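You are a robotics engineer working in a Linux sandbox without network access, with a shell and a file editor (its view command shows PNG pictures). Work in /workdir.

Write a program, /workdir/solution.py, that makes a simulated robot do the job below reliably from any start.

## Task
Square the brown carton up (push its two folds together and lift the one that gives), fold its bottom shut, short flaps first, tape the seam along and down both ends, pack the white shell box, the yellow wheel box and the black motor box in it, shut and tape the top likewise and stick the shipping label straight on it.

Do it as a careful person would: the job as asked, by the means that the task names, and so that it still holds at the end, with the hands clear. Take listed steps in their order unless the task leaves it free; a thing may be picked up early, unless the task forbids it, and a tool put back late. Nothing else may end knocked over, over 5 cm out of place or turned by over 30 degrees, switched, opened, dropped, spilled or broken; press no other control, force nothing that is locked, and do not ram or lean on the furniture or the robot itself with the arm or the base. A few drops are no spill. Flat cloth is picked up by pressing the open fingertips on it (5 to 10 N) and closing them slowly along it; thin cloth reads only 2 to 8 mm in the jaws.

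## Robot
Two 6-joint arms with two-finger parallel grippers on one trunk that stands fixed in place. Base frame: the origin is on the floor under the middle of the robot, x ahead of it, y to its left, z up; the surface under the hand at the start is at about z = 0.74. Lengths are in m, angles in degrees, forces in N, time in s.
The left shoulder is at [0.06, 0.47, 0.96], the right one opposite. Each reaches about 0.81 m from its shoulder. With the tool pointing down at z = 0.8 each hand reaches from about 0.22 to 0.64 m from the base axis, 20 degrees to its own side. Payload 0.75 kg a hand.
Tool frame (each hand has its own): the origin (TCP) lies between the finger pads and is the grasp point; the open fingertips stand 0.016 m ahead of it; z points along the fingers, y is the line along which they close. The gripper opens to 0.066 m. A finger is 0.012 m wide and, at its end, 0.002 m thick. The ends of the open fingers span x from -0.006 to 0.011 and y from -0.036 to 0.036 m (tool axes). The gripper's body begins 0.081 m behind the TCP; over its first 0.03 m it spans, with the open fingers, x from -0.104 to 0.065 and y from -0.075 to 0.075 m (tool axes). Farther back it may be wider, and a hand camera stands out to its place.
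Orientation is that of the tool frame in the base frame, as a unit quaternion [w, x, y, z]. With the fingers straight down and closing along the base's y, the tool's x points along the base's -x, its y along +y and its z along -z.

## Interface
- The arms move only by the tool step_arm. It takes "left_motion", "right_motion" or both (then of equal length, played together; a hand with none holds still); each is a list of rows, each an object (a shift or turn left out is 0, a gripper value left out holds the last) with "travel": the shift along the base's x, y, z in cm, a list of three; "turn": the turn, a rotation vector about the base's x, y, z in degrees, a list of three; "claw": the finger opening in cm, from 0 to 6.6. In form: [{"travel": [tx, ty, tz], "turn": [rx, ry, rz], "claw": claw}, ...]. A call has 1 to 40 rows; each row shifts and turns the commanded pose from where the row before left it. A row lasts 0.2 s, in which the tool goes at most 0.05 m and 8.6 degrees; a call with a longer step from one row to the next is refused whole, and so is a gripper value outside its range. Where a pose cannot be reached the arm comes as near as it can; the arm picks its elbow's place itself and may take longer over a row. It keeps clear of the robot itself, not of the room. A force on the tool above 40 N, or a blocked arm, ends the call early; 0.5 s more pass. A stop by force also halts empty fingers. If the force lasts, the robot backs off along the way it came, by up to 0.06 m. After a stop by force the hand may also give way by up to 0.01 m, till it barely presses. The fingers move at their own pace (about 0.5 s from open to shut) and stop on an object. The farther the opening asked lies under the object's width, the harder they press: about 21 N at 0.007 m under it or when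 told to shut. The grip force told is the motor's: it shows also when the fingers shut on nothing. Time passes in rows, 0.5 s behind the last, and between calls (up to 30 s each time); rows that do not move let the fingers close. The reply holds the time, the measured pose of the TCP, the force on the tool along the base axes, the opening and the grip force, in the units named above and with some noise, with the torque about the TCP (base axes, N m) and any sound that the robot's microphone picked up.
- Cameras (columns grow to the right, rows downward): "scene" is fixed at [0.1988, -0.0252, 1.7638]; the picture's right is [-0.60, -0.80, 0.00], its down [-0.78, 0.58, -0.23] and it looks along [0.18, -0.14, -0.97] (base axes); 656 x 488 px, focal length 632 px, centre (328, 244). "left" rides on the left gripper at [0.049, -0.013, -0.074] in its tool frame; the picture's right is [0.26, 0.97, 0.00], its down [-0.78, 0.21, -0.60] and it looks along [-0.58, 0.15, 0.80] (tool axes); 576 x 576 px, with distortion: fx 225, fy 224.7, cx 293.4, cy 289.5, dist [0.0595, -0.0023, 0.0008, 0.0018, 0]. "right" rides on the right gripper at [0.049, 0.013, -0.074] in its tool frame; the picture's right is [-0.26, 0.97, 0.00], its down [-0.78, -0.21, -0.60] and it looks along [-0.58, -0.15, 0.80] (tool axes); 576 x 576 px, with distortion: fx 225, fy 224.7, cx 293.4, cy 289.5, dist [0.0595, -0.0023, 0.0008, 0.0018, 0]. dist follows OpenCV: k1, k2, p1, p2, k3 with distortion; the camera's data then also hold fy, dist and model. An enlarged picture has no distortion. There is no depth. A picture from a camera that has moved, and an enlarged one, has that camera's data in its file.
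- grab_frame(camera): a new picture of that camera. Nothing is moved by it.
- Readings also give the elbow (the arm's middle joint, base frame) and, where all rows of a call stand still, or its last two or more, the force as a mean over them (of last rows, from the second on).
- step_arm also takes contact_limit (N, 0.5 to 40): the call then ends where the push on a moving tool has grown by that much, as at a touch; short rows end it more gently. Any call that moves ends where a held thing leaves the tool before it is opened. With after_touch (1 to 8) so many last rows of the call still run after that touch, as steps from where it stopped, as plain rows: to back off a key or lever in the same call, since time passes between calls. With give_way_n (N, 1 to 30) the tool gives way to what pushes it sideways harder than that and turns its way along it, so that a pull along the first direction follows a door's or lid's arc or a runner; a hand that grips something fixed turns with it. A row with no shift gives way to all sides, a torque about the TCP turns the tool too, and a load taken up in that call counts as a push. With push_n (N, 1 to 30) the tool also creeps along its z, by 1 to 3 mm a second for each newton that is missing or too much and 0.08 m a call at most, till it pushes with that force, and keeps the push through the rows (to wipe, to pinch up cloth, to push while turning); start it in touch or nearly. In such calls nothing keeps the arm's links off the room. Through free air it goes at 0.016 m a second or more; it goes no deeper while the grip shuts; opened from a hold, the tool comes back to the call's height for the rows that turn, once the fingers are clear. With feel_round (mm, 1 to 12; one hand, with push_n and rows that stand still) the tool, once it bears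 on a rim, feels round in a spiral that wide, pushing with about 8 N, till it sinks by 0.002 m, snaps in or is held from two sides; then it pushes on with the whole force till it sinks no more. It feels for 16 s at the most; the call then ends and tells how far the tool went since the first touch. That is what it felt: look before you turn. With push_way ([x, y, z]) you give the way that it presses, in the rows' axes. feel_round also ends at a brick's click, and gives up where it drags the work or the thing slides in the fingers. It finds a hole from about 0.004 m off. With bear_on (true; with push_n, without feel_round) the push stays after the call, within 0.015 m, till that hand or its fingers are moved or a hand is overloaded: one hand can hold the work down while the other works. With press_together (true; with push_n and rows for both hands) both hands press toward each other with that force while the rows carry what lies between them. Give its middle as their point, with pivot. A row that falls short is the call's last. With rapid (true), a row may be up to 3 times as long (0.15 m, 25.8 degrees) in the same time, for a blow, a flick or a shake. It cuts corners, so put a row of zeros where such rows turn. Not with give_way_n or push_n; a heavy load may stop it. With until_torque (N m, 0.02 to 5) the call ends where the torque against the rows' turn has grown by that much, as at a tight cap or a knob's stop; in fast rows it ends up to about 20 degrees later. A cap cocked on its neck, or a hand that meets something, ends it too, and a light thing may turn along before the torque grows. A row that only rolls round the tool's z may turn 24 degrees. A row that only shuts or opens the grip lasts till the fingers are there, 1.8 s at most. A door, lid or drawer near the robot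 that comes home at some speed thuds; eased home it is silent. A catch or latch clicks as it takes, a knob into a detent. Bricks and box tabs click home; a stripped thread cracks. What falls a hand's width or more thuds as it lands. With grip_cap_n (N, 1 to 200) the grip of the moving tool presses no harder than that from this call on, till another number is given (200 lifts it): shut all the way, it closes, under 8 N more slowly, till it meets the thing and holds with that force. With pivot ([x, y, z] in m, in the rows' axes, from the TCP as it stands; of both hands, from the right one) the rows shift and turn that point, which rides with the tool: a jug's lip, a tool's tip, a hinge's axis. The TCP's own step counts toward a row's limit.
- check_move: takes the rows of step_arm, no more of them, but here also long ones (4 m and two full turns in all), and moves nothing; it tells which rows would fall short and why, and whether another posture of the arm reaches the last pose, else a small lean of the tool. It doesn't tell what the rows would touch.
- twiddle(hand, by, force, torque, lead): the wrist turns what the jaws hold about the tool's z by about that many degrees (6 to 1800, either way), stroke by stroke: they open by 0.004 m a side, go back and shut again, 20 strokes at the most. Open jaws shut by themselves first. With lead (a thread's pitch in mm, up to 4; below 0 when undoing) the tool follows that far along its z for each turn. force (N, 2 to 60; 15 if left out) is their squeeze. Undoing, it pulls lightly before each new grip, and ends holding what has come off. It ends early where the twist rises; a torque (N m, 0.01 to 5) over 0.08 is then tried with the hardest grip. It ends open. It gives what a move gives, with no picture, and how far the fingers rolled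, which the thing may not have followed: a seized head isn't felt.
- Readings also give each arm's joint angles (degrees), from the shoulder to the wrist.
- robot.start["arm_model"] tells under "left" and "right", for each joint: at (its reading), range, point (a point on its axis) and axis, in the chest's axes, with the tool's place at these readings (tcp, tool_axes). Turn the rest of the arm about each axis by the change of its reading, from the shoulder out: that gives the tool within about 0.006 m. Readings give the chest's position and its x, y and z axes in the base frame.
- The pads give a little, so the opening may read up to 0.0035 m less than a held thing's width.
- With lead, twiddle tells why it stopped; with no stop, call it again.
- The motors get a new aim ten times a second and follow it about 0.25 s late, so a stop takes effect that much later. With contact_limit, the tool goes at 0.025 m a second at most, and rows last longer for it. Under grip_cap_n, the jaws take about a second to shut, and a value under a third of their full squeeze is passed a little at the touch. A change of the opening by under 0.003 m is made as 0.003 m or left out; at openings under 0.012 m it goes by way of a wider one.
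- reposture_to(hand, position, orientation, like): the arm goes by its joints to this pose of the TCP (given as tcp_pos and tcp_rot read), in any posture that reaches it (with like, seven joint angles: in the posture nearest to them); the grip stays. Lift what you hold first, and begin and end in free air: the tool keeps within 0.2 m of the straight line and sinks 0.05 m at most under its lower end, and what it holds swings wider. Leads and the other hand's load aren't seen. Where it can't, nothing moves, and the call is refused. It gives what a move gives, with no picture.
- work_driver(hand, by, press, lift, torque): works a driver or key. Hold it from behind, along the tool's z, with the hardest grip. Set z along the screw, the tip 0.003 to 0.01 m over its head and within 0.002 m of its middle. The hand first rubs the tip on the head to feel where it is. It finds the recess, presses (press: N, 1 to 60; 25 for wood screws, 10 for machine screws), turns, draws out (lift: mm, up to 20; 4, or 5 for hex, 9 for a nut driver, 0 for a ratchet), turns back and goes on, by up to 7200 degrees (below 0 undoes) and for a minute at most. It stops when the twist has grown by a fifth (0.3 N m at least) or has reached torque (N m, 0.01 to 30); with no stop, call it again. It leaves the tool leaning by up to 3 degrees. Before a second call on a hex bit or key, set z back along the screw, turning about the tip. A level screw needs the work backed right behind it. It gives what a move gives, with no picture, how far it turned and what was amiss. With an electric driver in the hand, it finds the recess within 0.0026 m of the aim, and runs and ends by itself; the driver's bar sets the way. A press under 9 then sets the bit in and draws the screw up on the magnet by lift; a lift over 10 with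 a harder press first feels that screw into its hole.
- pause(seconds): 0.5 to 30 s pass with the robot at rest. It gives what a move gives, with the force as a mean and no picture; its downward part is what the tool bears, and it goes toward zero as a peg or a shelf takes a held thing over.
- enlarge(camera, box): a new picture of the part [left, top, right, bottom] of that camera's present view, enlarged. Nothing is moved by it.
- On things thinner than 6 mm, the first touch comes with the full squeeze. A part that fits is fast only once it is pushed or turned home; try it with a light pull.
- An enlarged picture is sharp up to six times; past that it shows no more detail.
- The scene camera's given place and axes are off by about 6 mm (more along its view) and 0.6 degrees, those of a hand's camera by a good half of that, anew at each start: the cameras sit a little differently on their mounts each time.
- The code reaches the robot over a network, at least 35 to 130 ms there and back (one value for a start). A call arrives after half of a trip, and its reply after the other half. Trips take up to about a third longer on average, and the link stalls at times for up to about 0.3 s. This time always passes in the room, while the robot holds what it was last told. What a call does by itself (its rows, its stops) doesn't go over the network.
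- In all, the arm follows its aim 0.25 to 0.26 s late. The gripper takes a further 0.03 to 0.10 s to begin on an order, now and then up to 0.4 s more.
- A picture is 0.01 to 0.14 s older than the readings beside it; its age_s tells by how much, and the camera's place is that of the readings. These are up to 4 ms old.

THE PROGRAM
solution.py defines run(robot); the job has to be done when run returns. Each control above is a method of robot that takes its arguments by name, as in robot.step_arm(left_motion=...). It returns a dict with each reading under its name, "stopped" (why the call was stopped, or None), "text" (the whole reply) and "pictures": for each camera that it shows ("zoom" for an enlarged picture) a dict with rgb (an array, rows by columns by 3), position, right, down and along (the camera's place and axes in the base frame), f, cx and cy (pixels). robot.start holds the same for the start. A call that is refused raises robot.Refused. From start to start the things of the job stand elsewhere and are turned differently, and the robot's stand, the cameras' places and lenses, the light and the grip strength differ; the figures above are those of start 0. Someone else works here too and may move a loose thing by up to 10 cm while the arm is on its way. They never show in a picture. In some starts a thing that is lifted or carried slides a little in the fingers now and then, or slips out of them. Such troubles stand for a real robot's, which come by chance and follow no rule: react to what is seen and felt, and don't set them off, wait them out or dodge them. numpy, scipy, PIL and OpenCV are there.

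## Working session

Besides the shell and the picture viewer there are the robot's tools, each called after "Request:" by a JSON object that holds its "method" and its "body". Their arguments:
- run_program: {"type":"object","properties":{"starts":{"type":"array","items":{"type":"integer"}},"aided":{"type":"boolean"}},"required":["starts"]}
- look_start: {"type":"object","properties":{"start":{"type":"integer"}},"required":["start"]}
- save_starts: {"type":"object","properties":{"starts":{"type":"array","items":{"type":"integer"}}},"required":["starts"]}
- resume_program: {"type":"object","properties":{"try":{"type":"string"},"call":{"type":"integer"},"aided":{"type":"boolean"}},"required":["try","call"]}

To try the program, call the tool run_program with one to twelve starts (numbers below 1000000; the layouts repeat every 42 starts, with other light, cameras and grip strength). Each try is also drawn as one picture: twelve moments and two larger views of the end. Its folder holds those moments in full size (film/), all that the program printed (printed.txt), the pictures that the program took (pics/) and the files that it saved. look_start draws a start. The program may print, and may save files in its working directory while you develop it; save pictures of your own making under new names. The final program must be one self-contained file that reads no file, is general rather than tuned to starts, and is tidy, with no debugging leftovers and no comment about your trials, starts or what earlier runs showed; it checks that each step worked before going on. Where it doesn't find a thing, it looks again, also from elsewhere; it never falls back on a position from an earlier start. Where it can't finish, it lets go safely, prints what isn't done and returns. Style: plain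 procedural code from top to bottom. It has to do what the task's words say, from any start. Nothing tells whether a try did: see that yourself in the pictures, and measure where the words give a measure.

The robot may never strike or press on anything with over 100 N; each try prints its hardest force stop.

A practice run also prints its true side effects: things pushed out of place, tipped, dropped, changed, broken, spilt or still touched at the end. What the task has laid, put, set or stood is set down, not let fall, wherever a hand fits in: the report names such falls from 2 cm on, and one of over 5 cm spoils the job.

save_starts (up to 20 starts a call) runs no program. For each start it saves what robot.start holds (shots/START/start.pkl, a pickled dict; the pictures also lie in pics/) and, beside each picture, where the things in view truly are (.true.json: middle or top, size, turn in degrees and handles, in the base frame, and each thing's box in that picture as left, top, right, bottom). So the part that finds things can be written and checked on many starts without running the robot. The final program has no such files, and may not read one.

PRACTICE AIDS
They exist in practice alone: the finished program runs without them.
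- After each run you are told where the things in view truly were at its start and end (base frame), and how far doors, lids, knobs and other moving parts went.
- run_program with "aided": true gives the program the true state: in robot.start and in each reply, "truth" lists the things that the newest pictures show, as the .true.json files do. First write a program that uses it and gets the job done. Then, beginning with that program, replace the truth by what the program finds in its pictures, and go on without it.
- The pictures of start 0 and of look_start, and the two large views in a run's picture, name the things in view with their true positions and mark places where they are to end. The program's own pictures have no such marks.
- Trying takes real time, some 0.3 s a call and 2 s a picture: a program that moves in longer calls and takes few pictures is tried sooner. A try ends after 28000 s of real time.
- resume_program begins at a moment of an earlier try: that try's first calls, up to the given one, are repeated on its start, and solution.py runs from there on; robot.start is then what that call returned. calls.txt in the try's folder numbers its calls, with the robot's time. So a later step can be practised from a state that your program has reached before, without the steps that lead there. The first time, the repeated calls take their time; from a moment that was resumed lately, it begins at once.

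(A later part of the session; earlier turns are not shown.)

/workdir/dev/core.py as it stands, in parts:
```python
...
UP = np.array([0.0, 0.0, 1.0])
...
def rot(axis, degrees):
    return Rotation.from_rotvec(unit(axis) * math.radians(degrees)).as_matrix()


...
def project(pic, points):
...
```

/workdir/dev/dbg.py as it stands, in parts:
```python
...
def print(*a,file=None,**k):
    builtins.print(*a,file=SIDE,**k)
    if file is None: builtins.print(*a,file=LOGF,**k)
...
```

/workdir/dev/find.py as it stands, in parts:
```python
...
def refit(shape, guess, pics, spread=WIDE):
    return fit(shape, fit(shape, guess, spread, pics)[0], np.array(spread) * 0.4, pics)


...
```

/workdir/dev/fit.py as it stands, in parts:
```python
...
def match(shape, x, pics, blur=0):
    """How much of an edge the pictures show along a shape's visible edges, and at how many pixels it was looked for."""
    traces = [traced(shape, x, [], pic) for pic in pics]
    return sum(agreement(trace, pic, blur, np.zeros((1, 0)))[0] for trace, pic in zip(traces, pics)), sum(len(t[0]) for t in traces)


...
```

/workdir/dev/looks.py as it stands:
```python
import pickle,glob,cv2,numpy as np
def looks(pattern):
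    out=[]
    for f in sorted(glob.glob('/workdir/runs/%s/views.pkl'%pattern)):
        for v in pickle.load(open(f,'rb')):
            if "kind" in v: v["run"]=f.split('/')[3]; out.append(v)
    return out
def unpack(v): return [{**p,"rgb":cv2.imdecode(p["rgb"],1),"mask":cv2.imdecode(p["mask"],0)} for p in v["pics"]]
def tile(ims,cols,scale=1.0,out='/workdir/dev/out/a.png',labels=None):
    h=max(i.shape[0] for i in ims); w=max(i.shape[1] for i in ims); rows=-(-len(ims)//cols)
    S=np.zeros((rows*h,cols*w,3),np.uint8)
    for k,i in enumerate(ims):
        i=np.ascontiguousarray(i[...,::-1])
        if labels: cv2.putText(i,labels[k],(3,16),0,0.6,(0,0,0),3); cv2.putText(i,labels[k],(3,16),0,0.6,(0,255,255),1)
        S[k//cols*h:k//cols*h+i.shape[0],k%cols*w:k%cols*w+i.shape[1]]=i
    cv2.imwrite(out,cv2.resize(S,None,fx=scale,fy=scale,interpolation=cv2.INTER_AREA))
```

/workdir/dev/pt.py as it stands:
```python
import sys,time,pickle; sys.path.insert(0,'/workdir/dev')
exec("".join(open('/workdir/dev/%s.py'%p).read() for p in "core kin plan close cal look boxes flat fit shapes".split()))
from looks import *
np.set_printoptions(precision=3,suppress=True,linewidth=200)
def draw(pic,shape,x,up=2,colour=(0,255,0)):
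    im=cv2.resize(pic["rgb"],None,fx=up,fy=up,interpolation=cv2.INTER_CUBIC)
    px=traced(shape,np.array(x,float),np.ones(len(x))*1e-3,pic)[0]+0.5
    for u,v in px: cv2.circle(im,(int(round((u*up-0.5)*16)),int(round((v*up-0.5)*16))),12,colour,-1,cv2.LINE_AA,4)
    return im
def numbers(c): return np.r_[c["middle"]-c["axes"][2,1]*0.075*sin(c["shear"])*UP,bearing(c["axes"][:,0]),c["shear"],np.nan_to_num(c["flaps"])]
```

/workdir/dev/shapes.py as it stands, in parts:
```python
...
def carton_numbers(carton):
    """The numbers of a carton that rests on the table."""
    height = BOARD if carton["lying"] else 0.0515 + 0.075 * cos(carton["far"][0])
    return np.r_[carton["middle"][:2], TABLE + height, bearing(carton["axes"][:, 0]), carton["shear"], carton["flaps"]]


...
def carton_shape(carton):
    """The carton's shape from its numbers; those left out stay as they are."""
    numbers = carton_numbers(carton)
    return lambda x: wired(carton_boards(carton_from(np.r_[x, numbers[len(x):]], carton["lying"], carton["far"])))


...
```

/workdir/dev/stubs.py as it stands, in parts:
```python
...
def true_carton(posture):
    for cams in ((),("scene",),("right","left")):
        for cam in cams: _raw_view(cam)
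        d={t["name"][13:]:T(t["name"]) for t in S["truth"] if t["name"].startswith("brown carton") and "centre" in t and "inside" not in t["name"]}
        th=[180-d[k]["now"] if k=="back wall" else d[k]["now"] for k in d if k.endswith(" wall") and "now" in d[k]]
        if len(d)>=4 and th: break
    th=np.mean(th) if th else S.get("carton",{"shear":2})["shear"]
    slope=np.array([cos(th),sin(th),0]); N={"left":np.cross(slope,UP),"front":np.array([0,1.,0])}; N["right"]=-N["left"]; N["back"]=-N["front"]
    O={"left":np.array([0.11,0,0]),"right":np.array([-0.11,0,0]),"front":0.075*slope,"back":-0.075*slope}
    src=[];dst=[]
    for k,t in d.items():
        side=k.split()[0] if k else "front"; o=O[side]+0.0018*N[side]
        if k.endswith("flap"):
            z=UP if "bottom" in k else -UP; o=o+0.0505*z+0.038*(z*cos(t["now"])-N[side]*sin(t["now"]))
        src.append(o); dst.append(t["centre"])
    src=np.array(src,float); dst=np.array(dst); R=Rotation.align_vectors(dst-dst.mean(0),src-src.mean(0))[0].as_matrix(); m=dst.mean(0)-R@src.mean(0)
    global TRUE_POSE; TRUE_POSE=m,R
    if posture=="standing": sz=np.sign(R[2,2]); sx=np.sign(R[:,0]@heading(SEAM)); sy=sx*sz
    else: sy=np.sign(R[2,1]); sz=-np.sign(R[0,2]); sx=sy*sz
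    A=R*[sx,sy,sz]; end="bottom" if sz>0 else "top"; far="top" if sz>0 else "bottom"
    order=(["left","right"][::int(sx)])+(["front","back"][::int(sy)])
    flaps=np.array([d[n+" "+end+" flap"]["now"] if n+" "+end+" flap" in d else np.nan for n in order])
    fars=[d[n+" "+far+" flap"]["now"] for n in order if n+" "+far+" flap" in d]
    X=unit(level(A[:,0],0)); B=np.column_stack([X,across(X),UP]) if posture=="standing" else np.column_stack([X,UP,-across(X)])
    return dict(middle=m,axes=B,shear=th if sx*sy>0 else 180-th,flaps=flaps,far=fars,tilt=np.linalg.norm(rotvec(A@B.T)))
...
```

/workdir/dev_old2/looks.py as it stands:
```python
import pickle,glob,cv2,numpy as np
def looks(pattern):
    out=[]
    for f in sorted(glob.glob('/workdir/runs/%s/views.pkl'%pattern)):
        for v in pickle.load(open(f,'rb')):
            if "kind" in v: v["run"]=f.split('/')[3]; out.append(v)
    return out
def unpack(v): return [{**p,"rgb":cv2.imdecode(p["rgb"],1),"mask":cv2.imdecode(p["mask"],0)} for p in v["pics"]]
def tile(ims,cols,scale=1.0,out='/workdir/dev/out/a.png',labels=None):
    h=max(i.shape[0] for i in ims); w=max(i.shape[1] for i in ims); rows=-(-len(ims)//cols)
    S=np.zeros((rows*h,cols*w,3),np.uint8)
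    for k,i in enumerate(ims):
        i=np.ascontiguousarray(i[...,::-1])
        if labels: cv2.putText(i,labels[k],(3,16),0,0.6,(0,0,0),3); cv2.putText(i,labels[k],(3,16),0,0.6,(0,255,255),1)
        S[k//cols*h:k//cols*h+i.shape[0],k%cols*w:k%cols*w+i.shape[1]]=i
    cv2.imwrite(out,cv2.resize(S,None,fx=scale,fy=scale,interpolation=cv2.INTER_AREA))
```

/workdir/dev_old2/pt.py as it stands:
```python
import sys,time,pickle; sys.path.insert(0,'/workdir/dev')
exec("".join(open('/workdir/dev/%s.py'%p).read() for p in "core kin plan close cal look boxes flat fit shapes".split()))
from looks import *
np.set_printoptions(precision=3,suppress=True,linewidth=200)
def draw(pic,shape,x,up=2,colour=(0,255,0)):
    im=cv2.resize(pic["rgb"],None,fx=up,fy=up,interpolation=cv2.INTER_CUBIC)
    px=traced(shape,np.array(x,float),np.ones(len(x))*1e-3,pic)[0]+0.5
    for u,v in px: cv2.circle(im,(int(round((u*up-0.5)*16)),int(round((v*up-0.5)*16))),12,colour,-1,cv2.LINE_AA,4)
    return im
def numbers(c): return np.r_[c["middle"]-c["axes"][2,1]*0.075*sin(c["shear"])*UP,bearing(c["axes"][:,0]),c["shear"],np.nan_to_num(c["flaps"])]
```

```bash
cd /workdir; cat > /tmp/u3.py <<'E'
exec(open('/workdir/dev/pt.py').read().replace("fit shapes","fit shapes find"))
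L=[v for v in looks('*') if v['kind']=='carton' and v['true']['tilt']<2 and v['posture']=='standing']
NOM={148:[0,0,0,0],110:[0,0,0,0],157:[0,0,0,0],130:[0,0,0,0],158:[57,57,0,0],121:[57,57,0,0],168:[57,57,0,0],142:[57,57,0,0],178:[86,90,55,20],139:[86,90,55,20],162:[86,90,55,20],194:[90,90,30,90],154:[90,90,30,90],181:[90,90,30,90]}
def two(guess,pics):
    shape, x = carton_shape(guess), carton_numbers(guess)
    spread = np.array([0.018, 0.018, 0.003, 6, 5, 6, 6, 6, 6])
    x, _ = fit(shape, x, spread, pics); x,q0=fit(shape, x, 0.3 * spread, pics); x0=x
    for k in (2,3,0,1):
        x = max((np.r_[x[:5 + k], angle, x[6 + k:]] for angle in [x[5 + k], *range(-60, 92, 4)]), key=lambda n: np.dot(match(shape, n, pics, 1),[1,-0.15]))
    x, q = fit(shape, x, 0.3 * spread, pics)
    return (x0,q0),(x,q)
for v in L[int(sys.argv[1])::2]:
    t=v['true']; pics=unpack(v); t={**t,"lying":False,"far":OPEN,"flaps":np.nan_to_num(t['flaps'])}
    g={**t,"middle":t['middle']+[0.015,-0.01,0],"axes":rot(UP,4)@t['axes'],"flaps":np.array(NOM.get(v['call'],SHUT),float)}; out=""
    for x,q in two(g,pics): out+=" | %s %s %.2f"%(np.round((x[:3]-t['middle'])*1e3).astype(int),np.round(x[5:]-t['flaps']).astype(int),q)
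    print(v['run'][9:],v['call'],np.round(t['flaps']).astype(int),out)
E
export OMP_NUM_THREADS=1 OPENBLAS_NUM_THREADS=1; (python3 /tmp/u3.py 0 > /tmp/o1 & python3 /tmp/u3.py 1 > /tmp/o2; wait; cat /tmp/o1 /tmp/o2 | sort -k1,1n -k2,2n)
cat > /tmp/u4.py <<'E'
exec(open('/workdir/dev/pt.py').read().replace("fit shapes","fit shapes find"))
ims=[]
for call in (197,281):
    v=[v for v in looks('098*') if v['kind']=='carton' and v['call']==call][0]; t={**v['true'],"lying":False,"far":OPEN}; pics=unpack(v); shape=carton_shape(t); x,q=refit(shape,carton_numbers(t),pics,[.008,.008,.002,2,1,2,2,2,2]); print(q)
    for p in pics:
        u,w=(project(p,x[:3]+[0,0,0.02])*2).astype(int); im=np.pad(draw(p,shape,x,up=2),((400,400),(400,400),(0,0))); ims.append(im[w+170:w+630,u+130:u+670])
tile(ims,2)
E
python3 /tmp/u4.py
```

```text
0 148 [ 0  0  1 -3]  | [10  3  0] [ 0 -1 -2  1] 0.36 | [10  3  1] [ 1 -1 -2  1] 0.36
0 158 [59 57  1 -3]  | [ 9  4 -1] [ 0  1 -2  1] 0.39 | [ 9  4 -1] [ 0  1 -2  1] 0.39
0 178 [80 95 22 10]  | [10  5 -3] [-2 -2 30  2] 0.38 | [10  5 -3] [-3 -2 -1  2] 0.39
0 194 [78 81 16 11]  | [ 9  5 -2] [12 -2  9 79] 0.27 | [ 9  5 -2] [-1 -2  9  1] 0.32
5 110 [ 0  0  1 -8]  | [ 7 -3  0] [-1 -1  1  2] 0.33 | [ 7 -3  0] [-1  0  1  2] 0.34
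5 121 [58 55  1 -8]  | [ 7 -3  0] [ 1  0  1 -1] 0.35 | [ 7 -3 -1] [ 1  0  1 -1] 0.35
5 139 [82 96 22 16]  | [ 8 -4  2] [ 1 -1 33 -1] 0.35 | [ 8 -4  2] [ 1  0  2 -2] 0.36
5 154 [82 83 22 16]  | [ 7 -6 -2] [12  0  0 75] 0.33 | [ 7 -6 -2] [0 0 0 1] 0.35
5 170 [90 90 90 16]  | [ 8 -4  2] [-1 -2  1 73] 0.33 | [ 8 -4  2] [-2 -2  1 -2] 0.41
5 259 [88 86 51 12]  | [ 8 -4 -1] [-1  3 35 77] 0.34 | [ 7 -4  0] [ 0 -1 -1  0] 0.43
19 157 [ 0  0  1 -6]  | [ 2  3 -3] [ 1 -1 -1  1] 0.37 | [ 2  3 -3] [ 1 -1 -1  1] 0.37
19 168 [57 55  1 -6]  | [ 1  3 -3] [ 0  0 -1  1] 0.41 | [ 1  3 -3] [ 0  0 -1  1] 0.41
28 130 [ 0  0  0 -7]  | [6 4 1] [-1 -2 -1  2] 0.39 | [6 4 1] [-1 -2 -2  2] 0.39
28 142 [56 55  0 -7]  | [ 6  3 -2] [ 0  0 -2  1] 0.40 | [ 6  3 -2] [ 0  0 -2  1] 0.40
28 162 [86 90 55 21]  | [ 7  6 -1] [ 1  0 -1  0] 0.38 | [ 7  6 -1] [ 1  0 -1  0] 0.38
28 181 [90 90 30 90]  | [ 6  4 -1] [-1 -2 -1 -2] 0.36 | [ 6  4 -1] [-2 -2 -2 -2] 0.35
28 197 [90 90 89 90]  | [ 8  5 -1] [-2  1  1 -2] 0.44 | [ 8  5 -1] [-2 -2  1 -2] 0.44
28 281 [90 90 90 90]  | [ 6  3 -1] [0 0 1 2] 0.34 | [ 6  3 -1] [  0   0   1 -17] 0.34
0.44271496775343483
0.3351048317264808
```

View /workdir/dev/out/a.png

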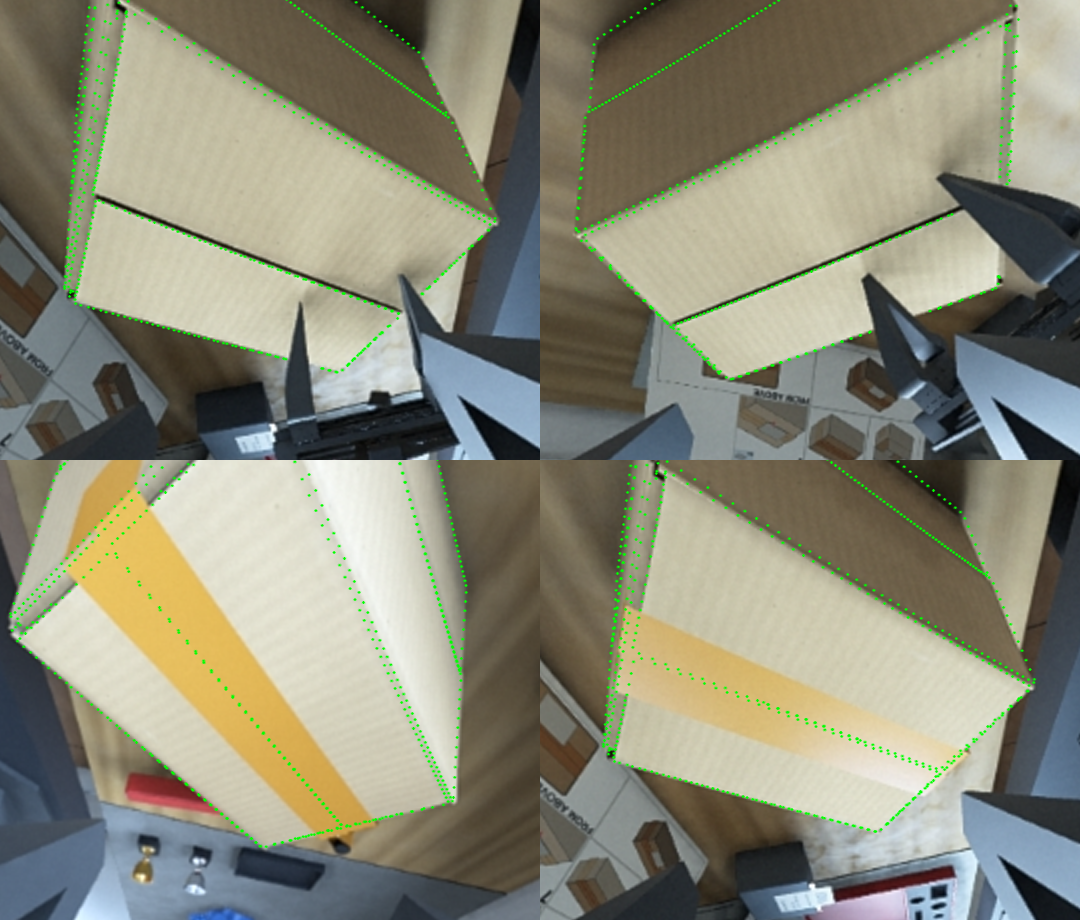

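```bash
cd /workdir; grep -h -B1 -A22 "left the tool" runs/100_start19/texts.txt | cut -c1-330 | grep -v "^truth\|joints\|elbow\|chest\|torque\|_rot"| head -24; grep -h "^stopped" runs/*/texts.txt | sed 's/[0-9]\+/N/g' | cut -c1-150 | sort | uniq -c | sort -rn | head; grep -h -i "heard" runs/09*/texts.txt runs/100*/texts.txt | sed 's/[0-9]\+/N/g' | cut -c1-100 | sort | uniq -c | sort -rn | head -8
```

```text
stopped in row 1 (left hand): the held thing left the tool; the commanded pose is now the measured one
--- 181 grab_frame
taken
     20 stopped in row N (right hand): the force on the tool passed its limit at N N (the readings are from after the stop); the commanded pose is now the mea
     11 stopped in row N (right hand): the arm was blocked; the commanded pose is now the measured one
     11 stopped in row N (left hand): the force on the tool passed its limit at N N (the readings are from after the stop); the commanded pose is now the meas
      3 stopped in row N (right hand): the held thing left the tool; the commanded pose is now the measured one
      3 stopped in row N (left hand): the arm was blocked; the commanded pose is now the measured one
      2 stopped in row N (left hand): the held thing left the tool; the commanded pose is now the measured one
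      1 stopped in row N (right hand): the arm was blocked (hand on something outside); the commanded pose is now the measured one
     20 heard: rip
      2 heard: snap
      1 heard: snap, rip
```

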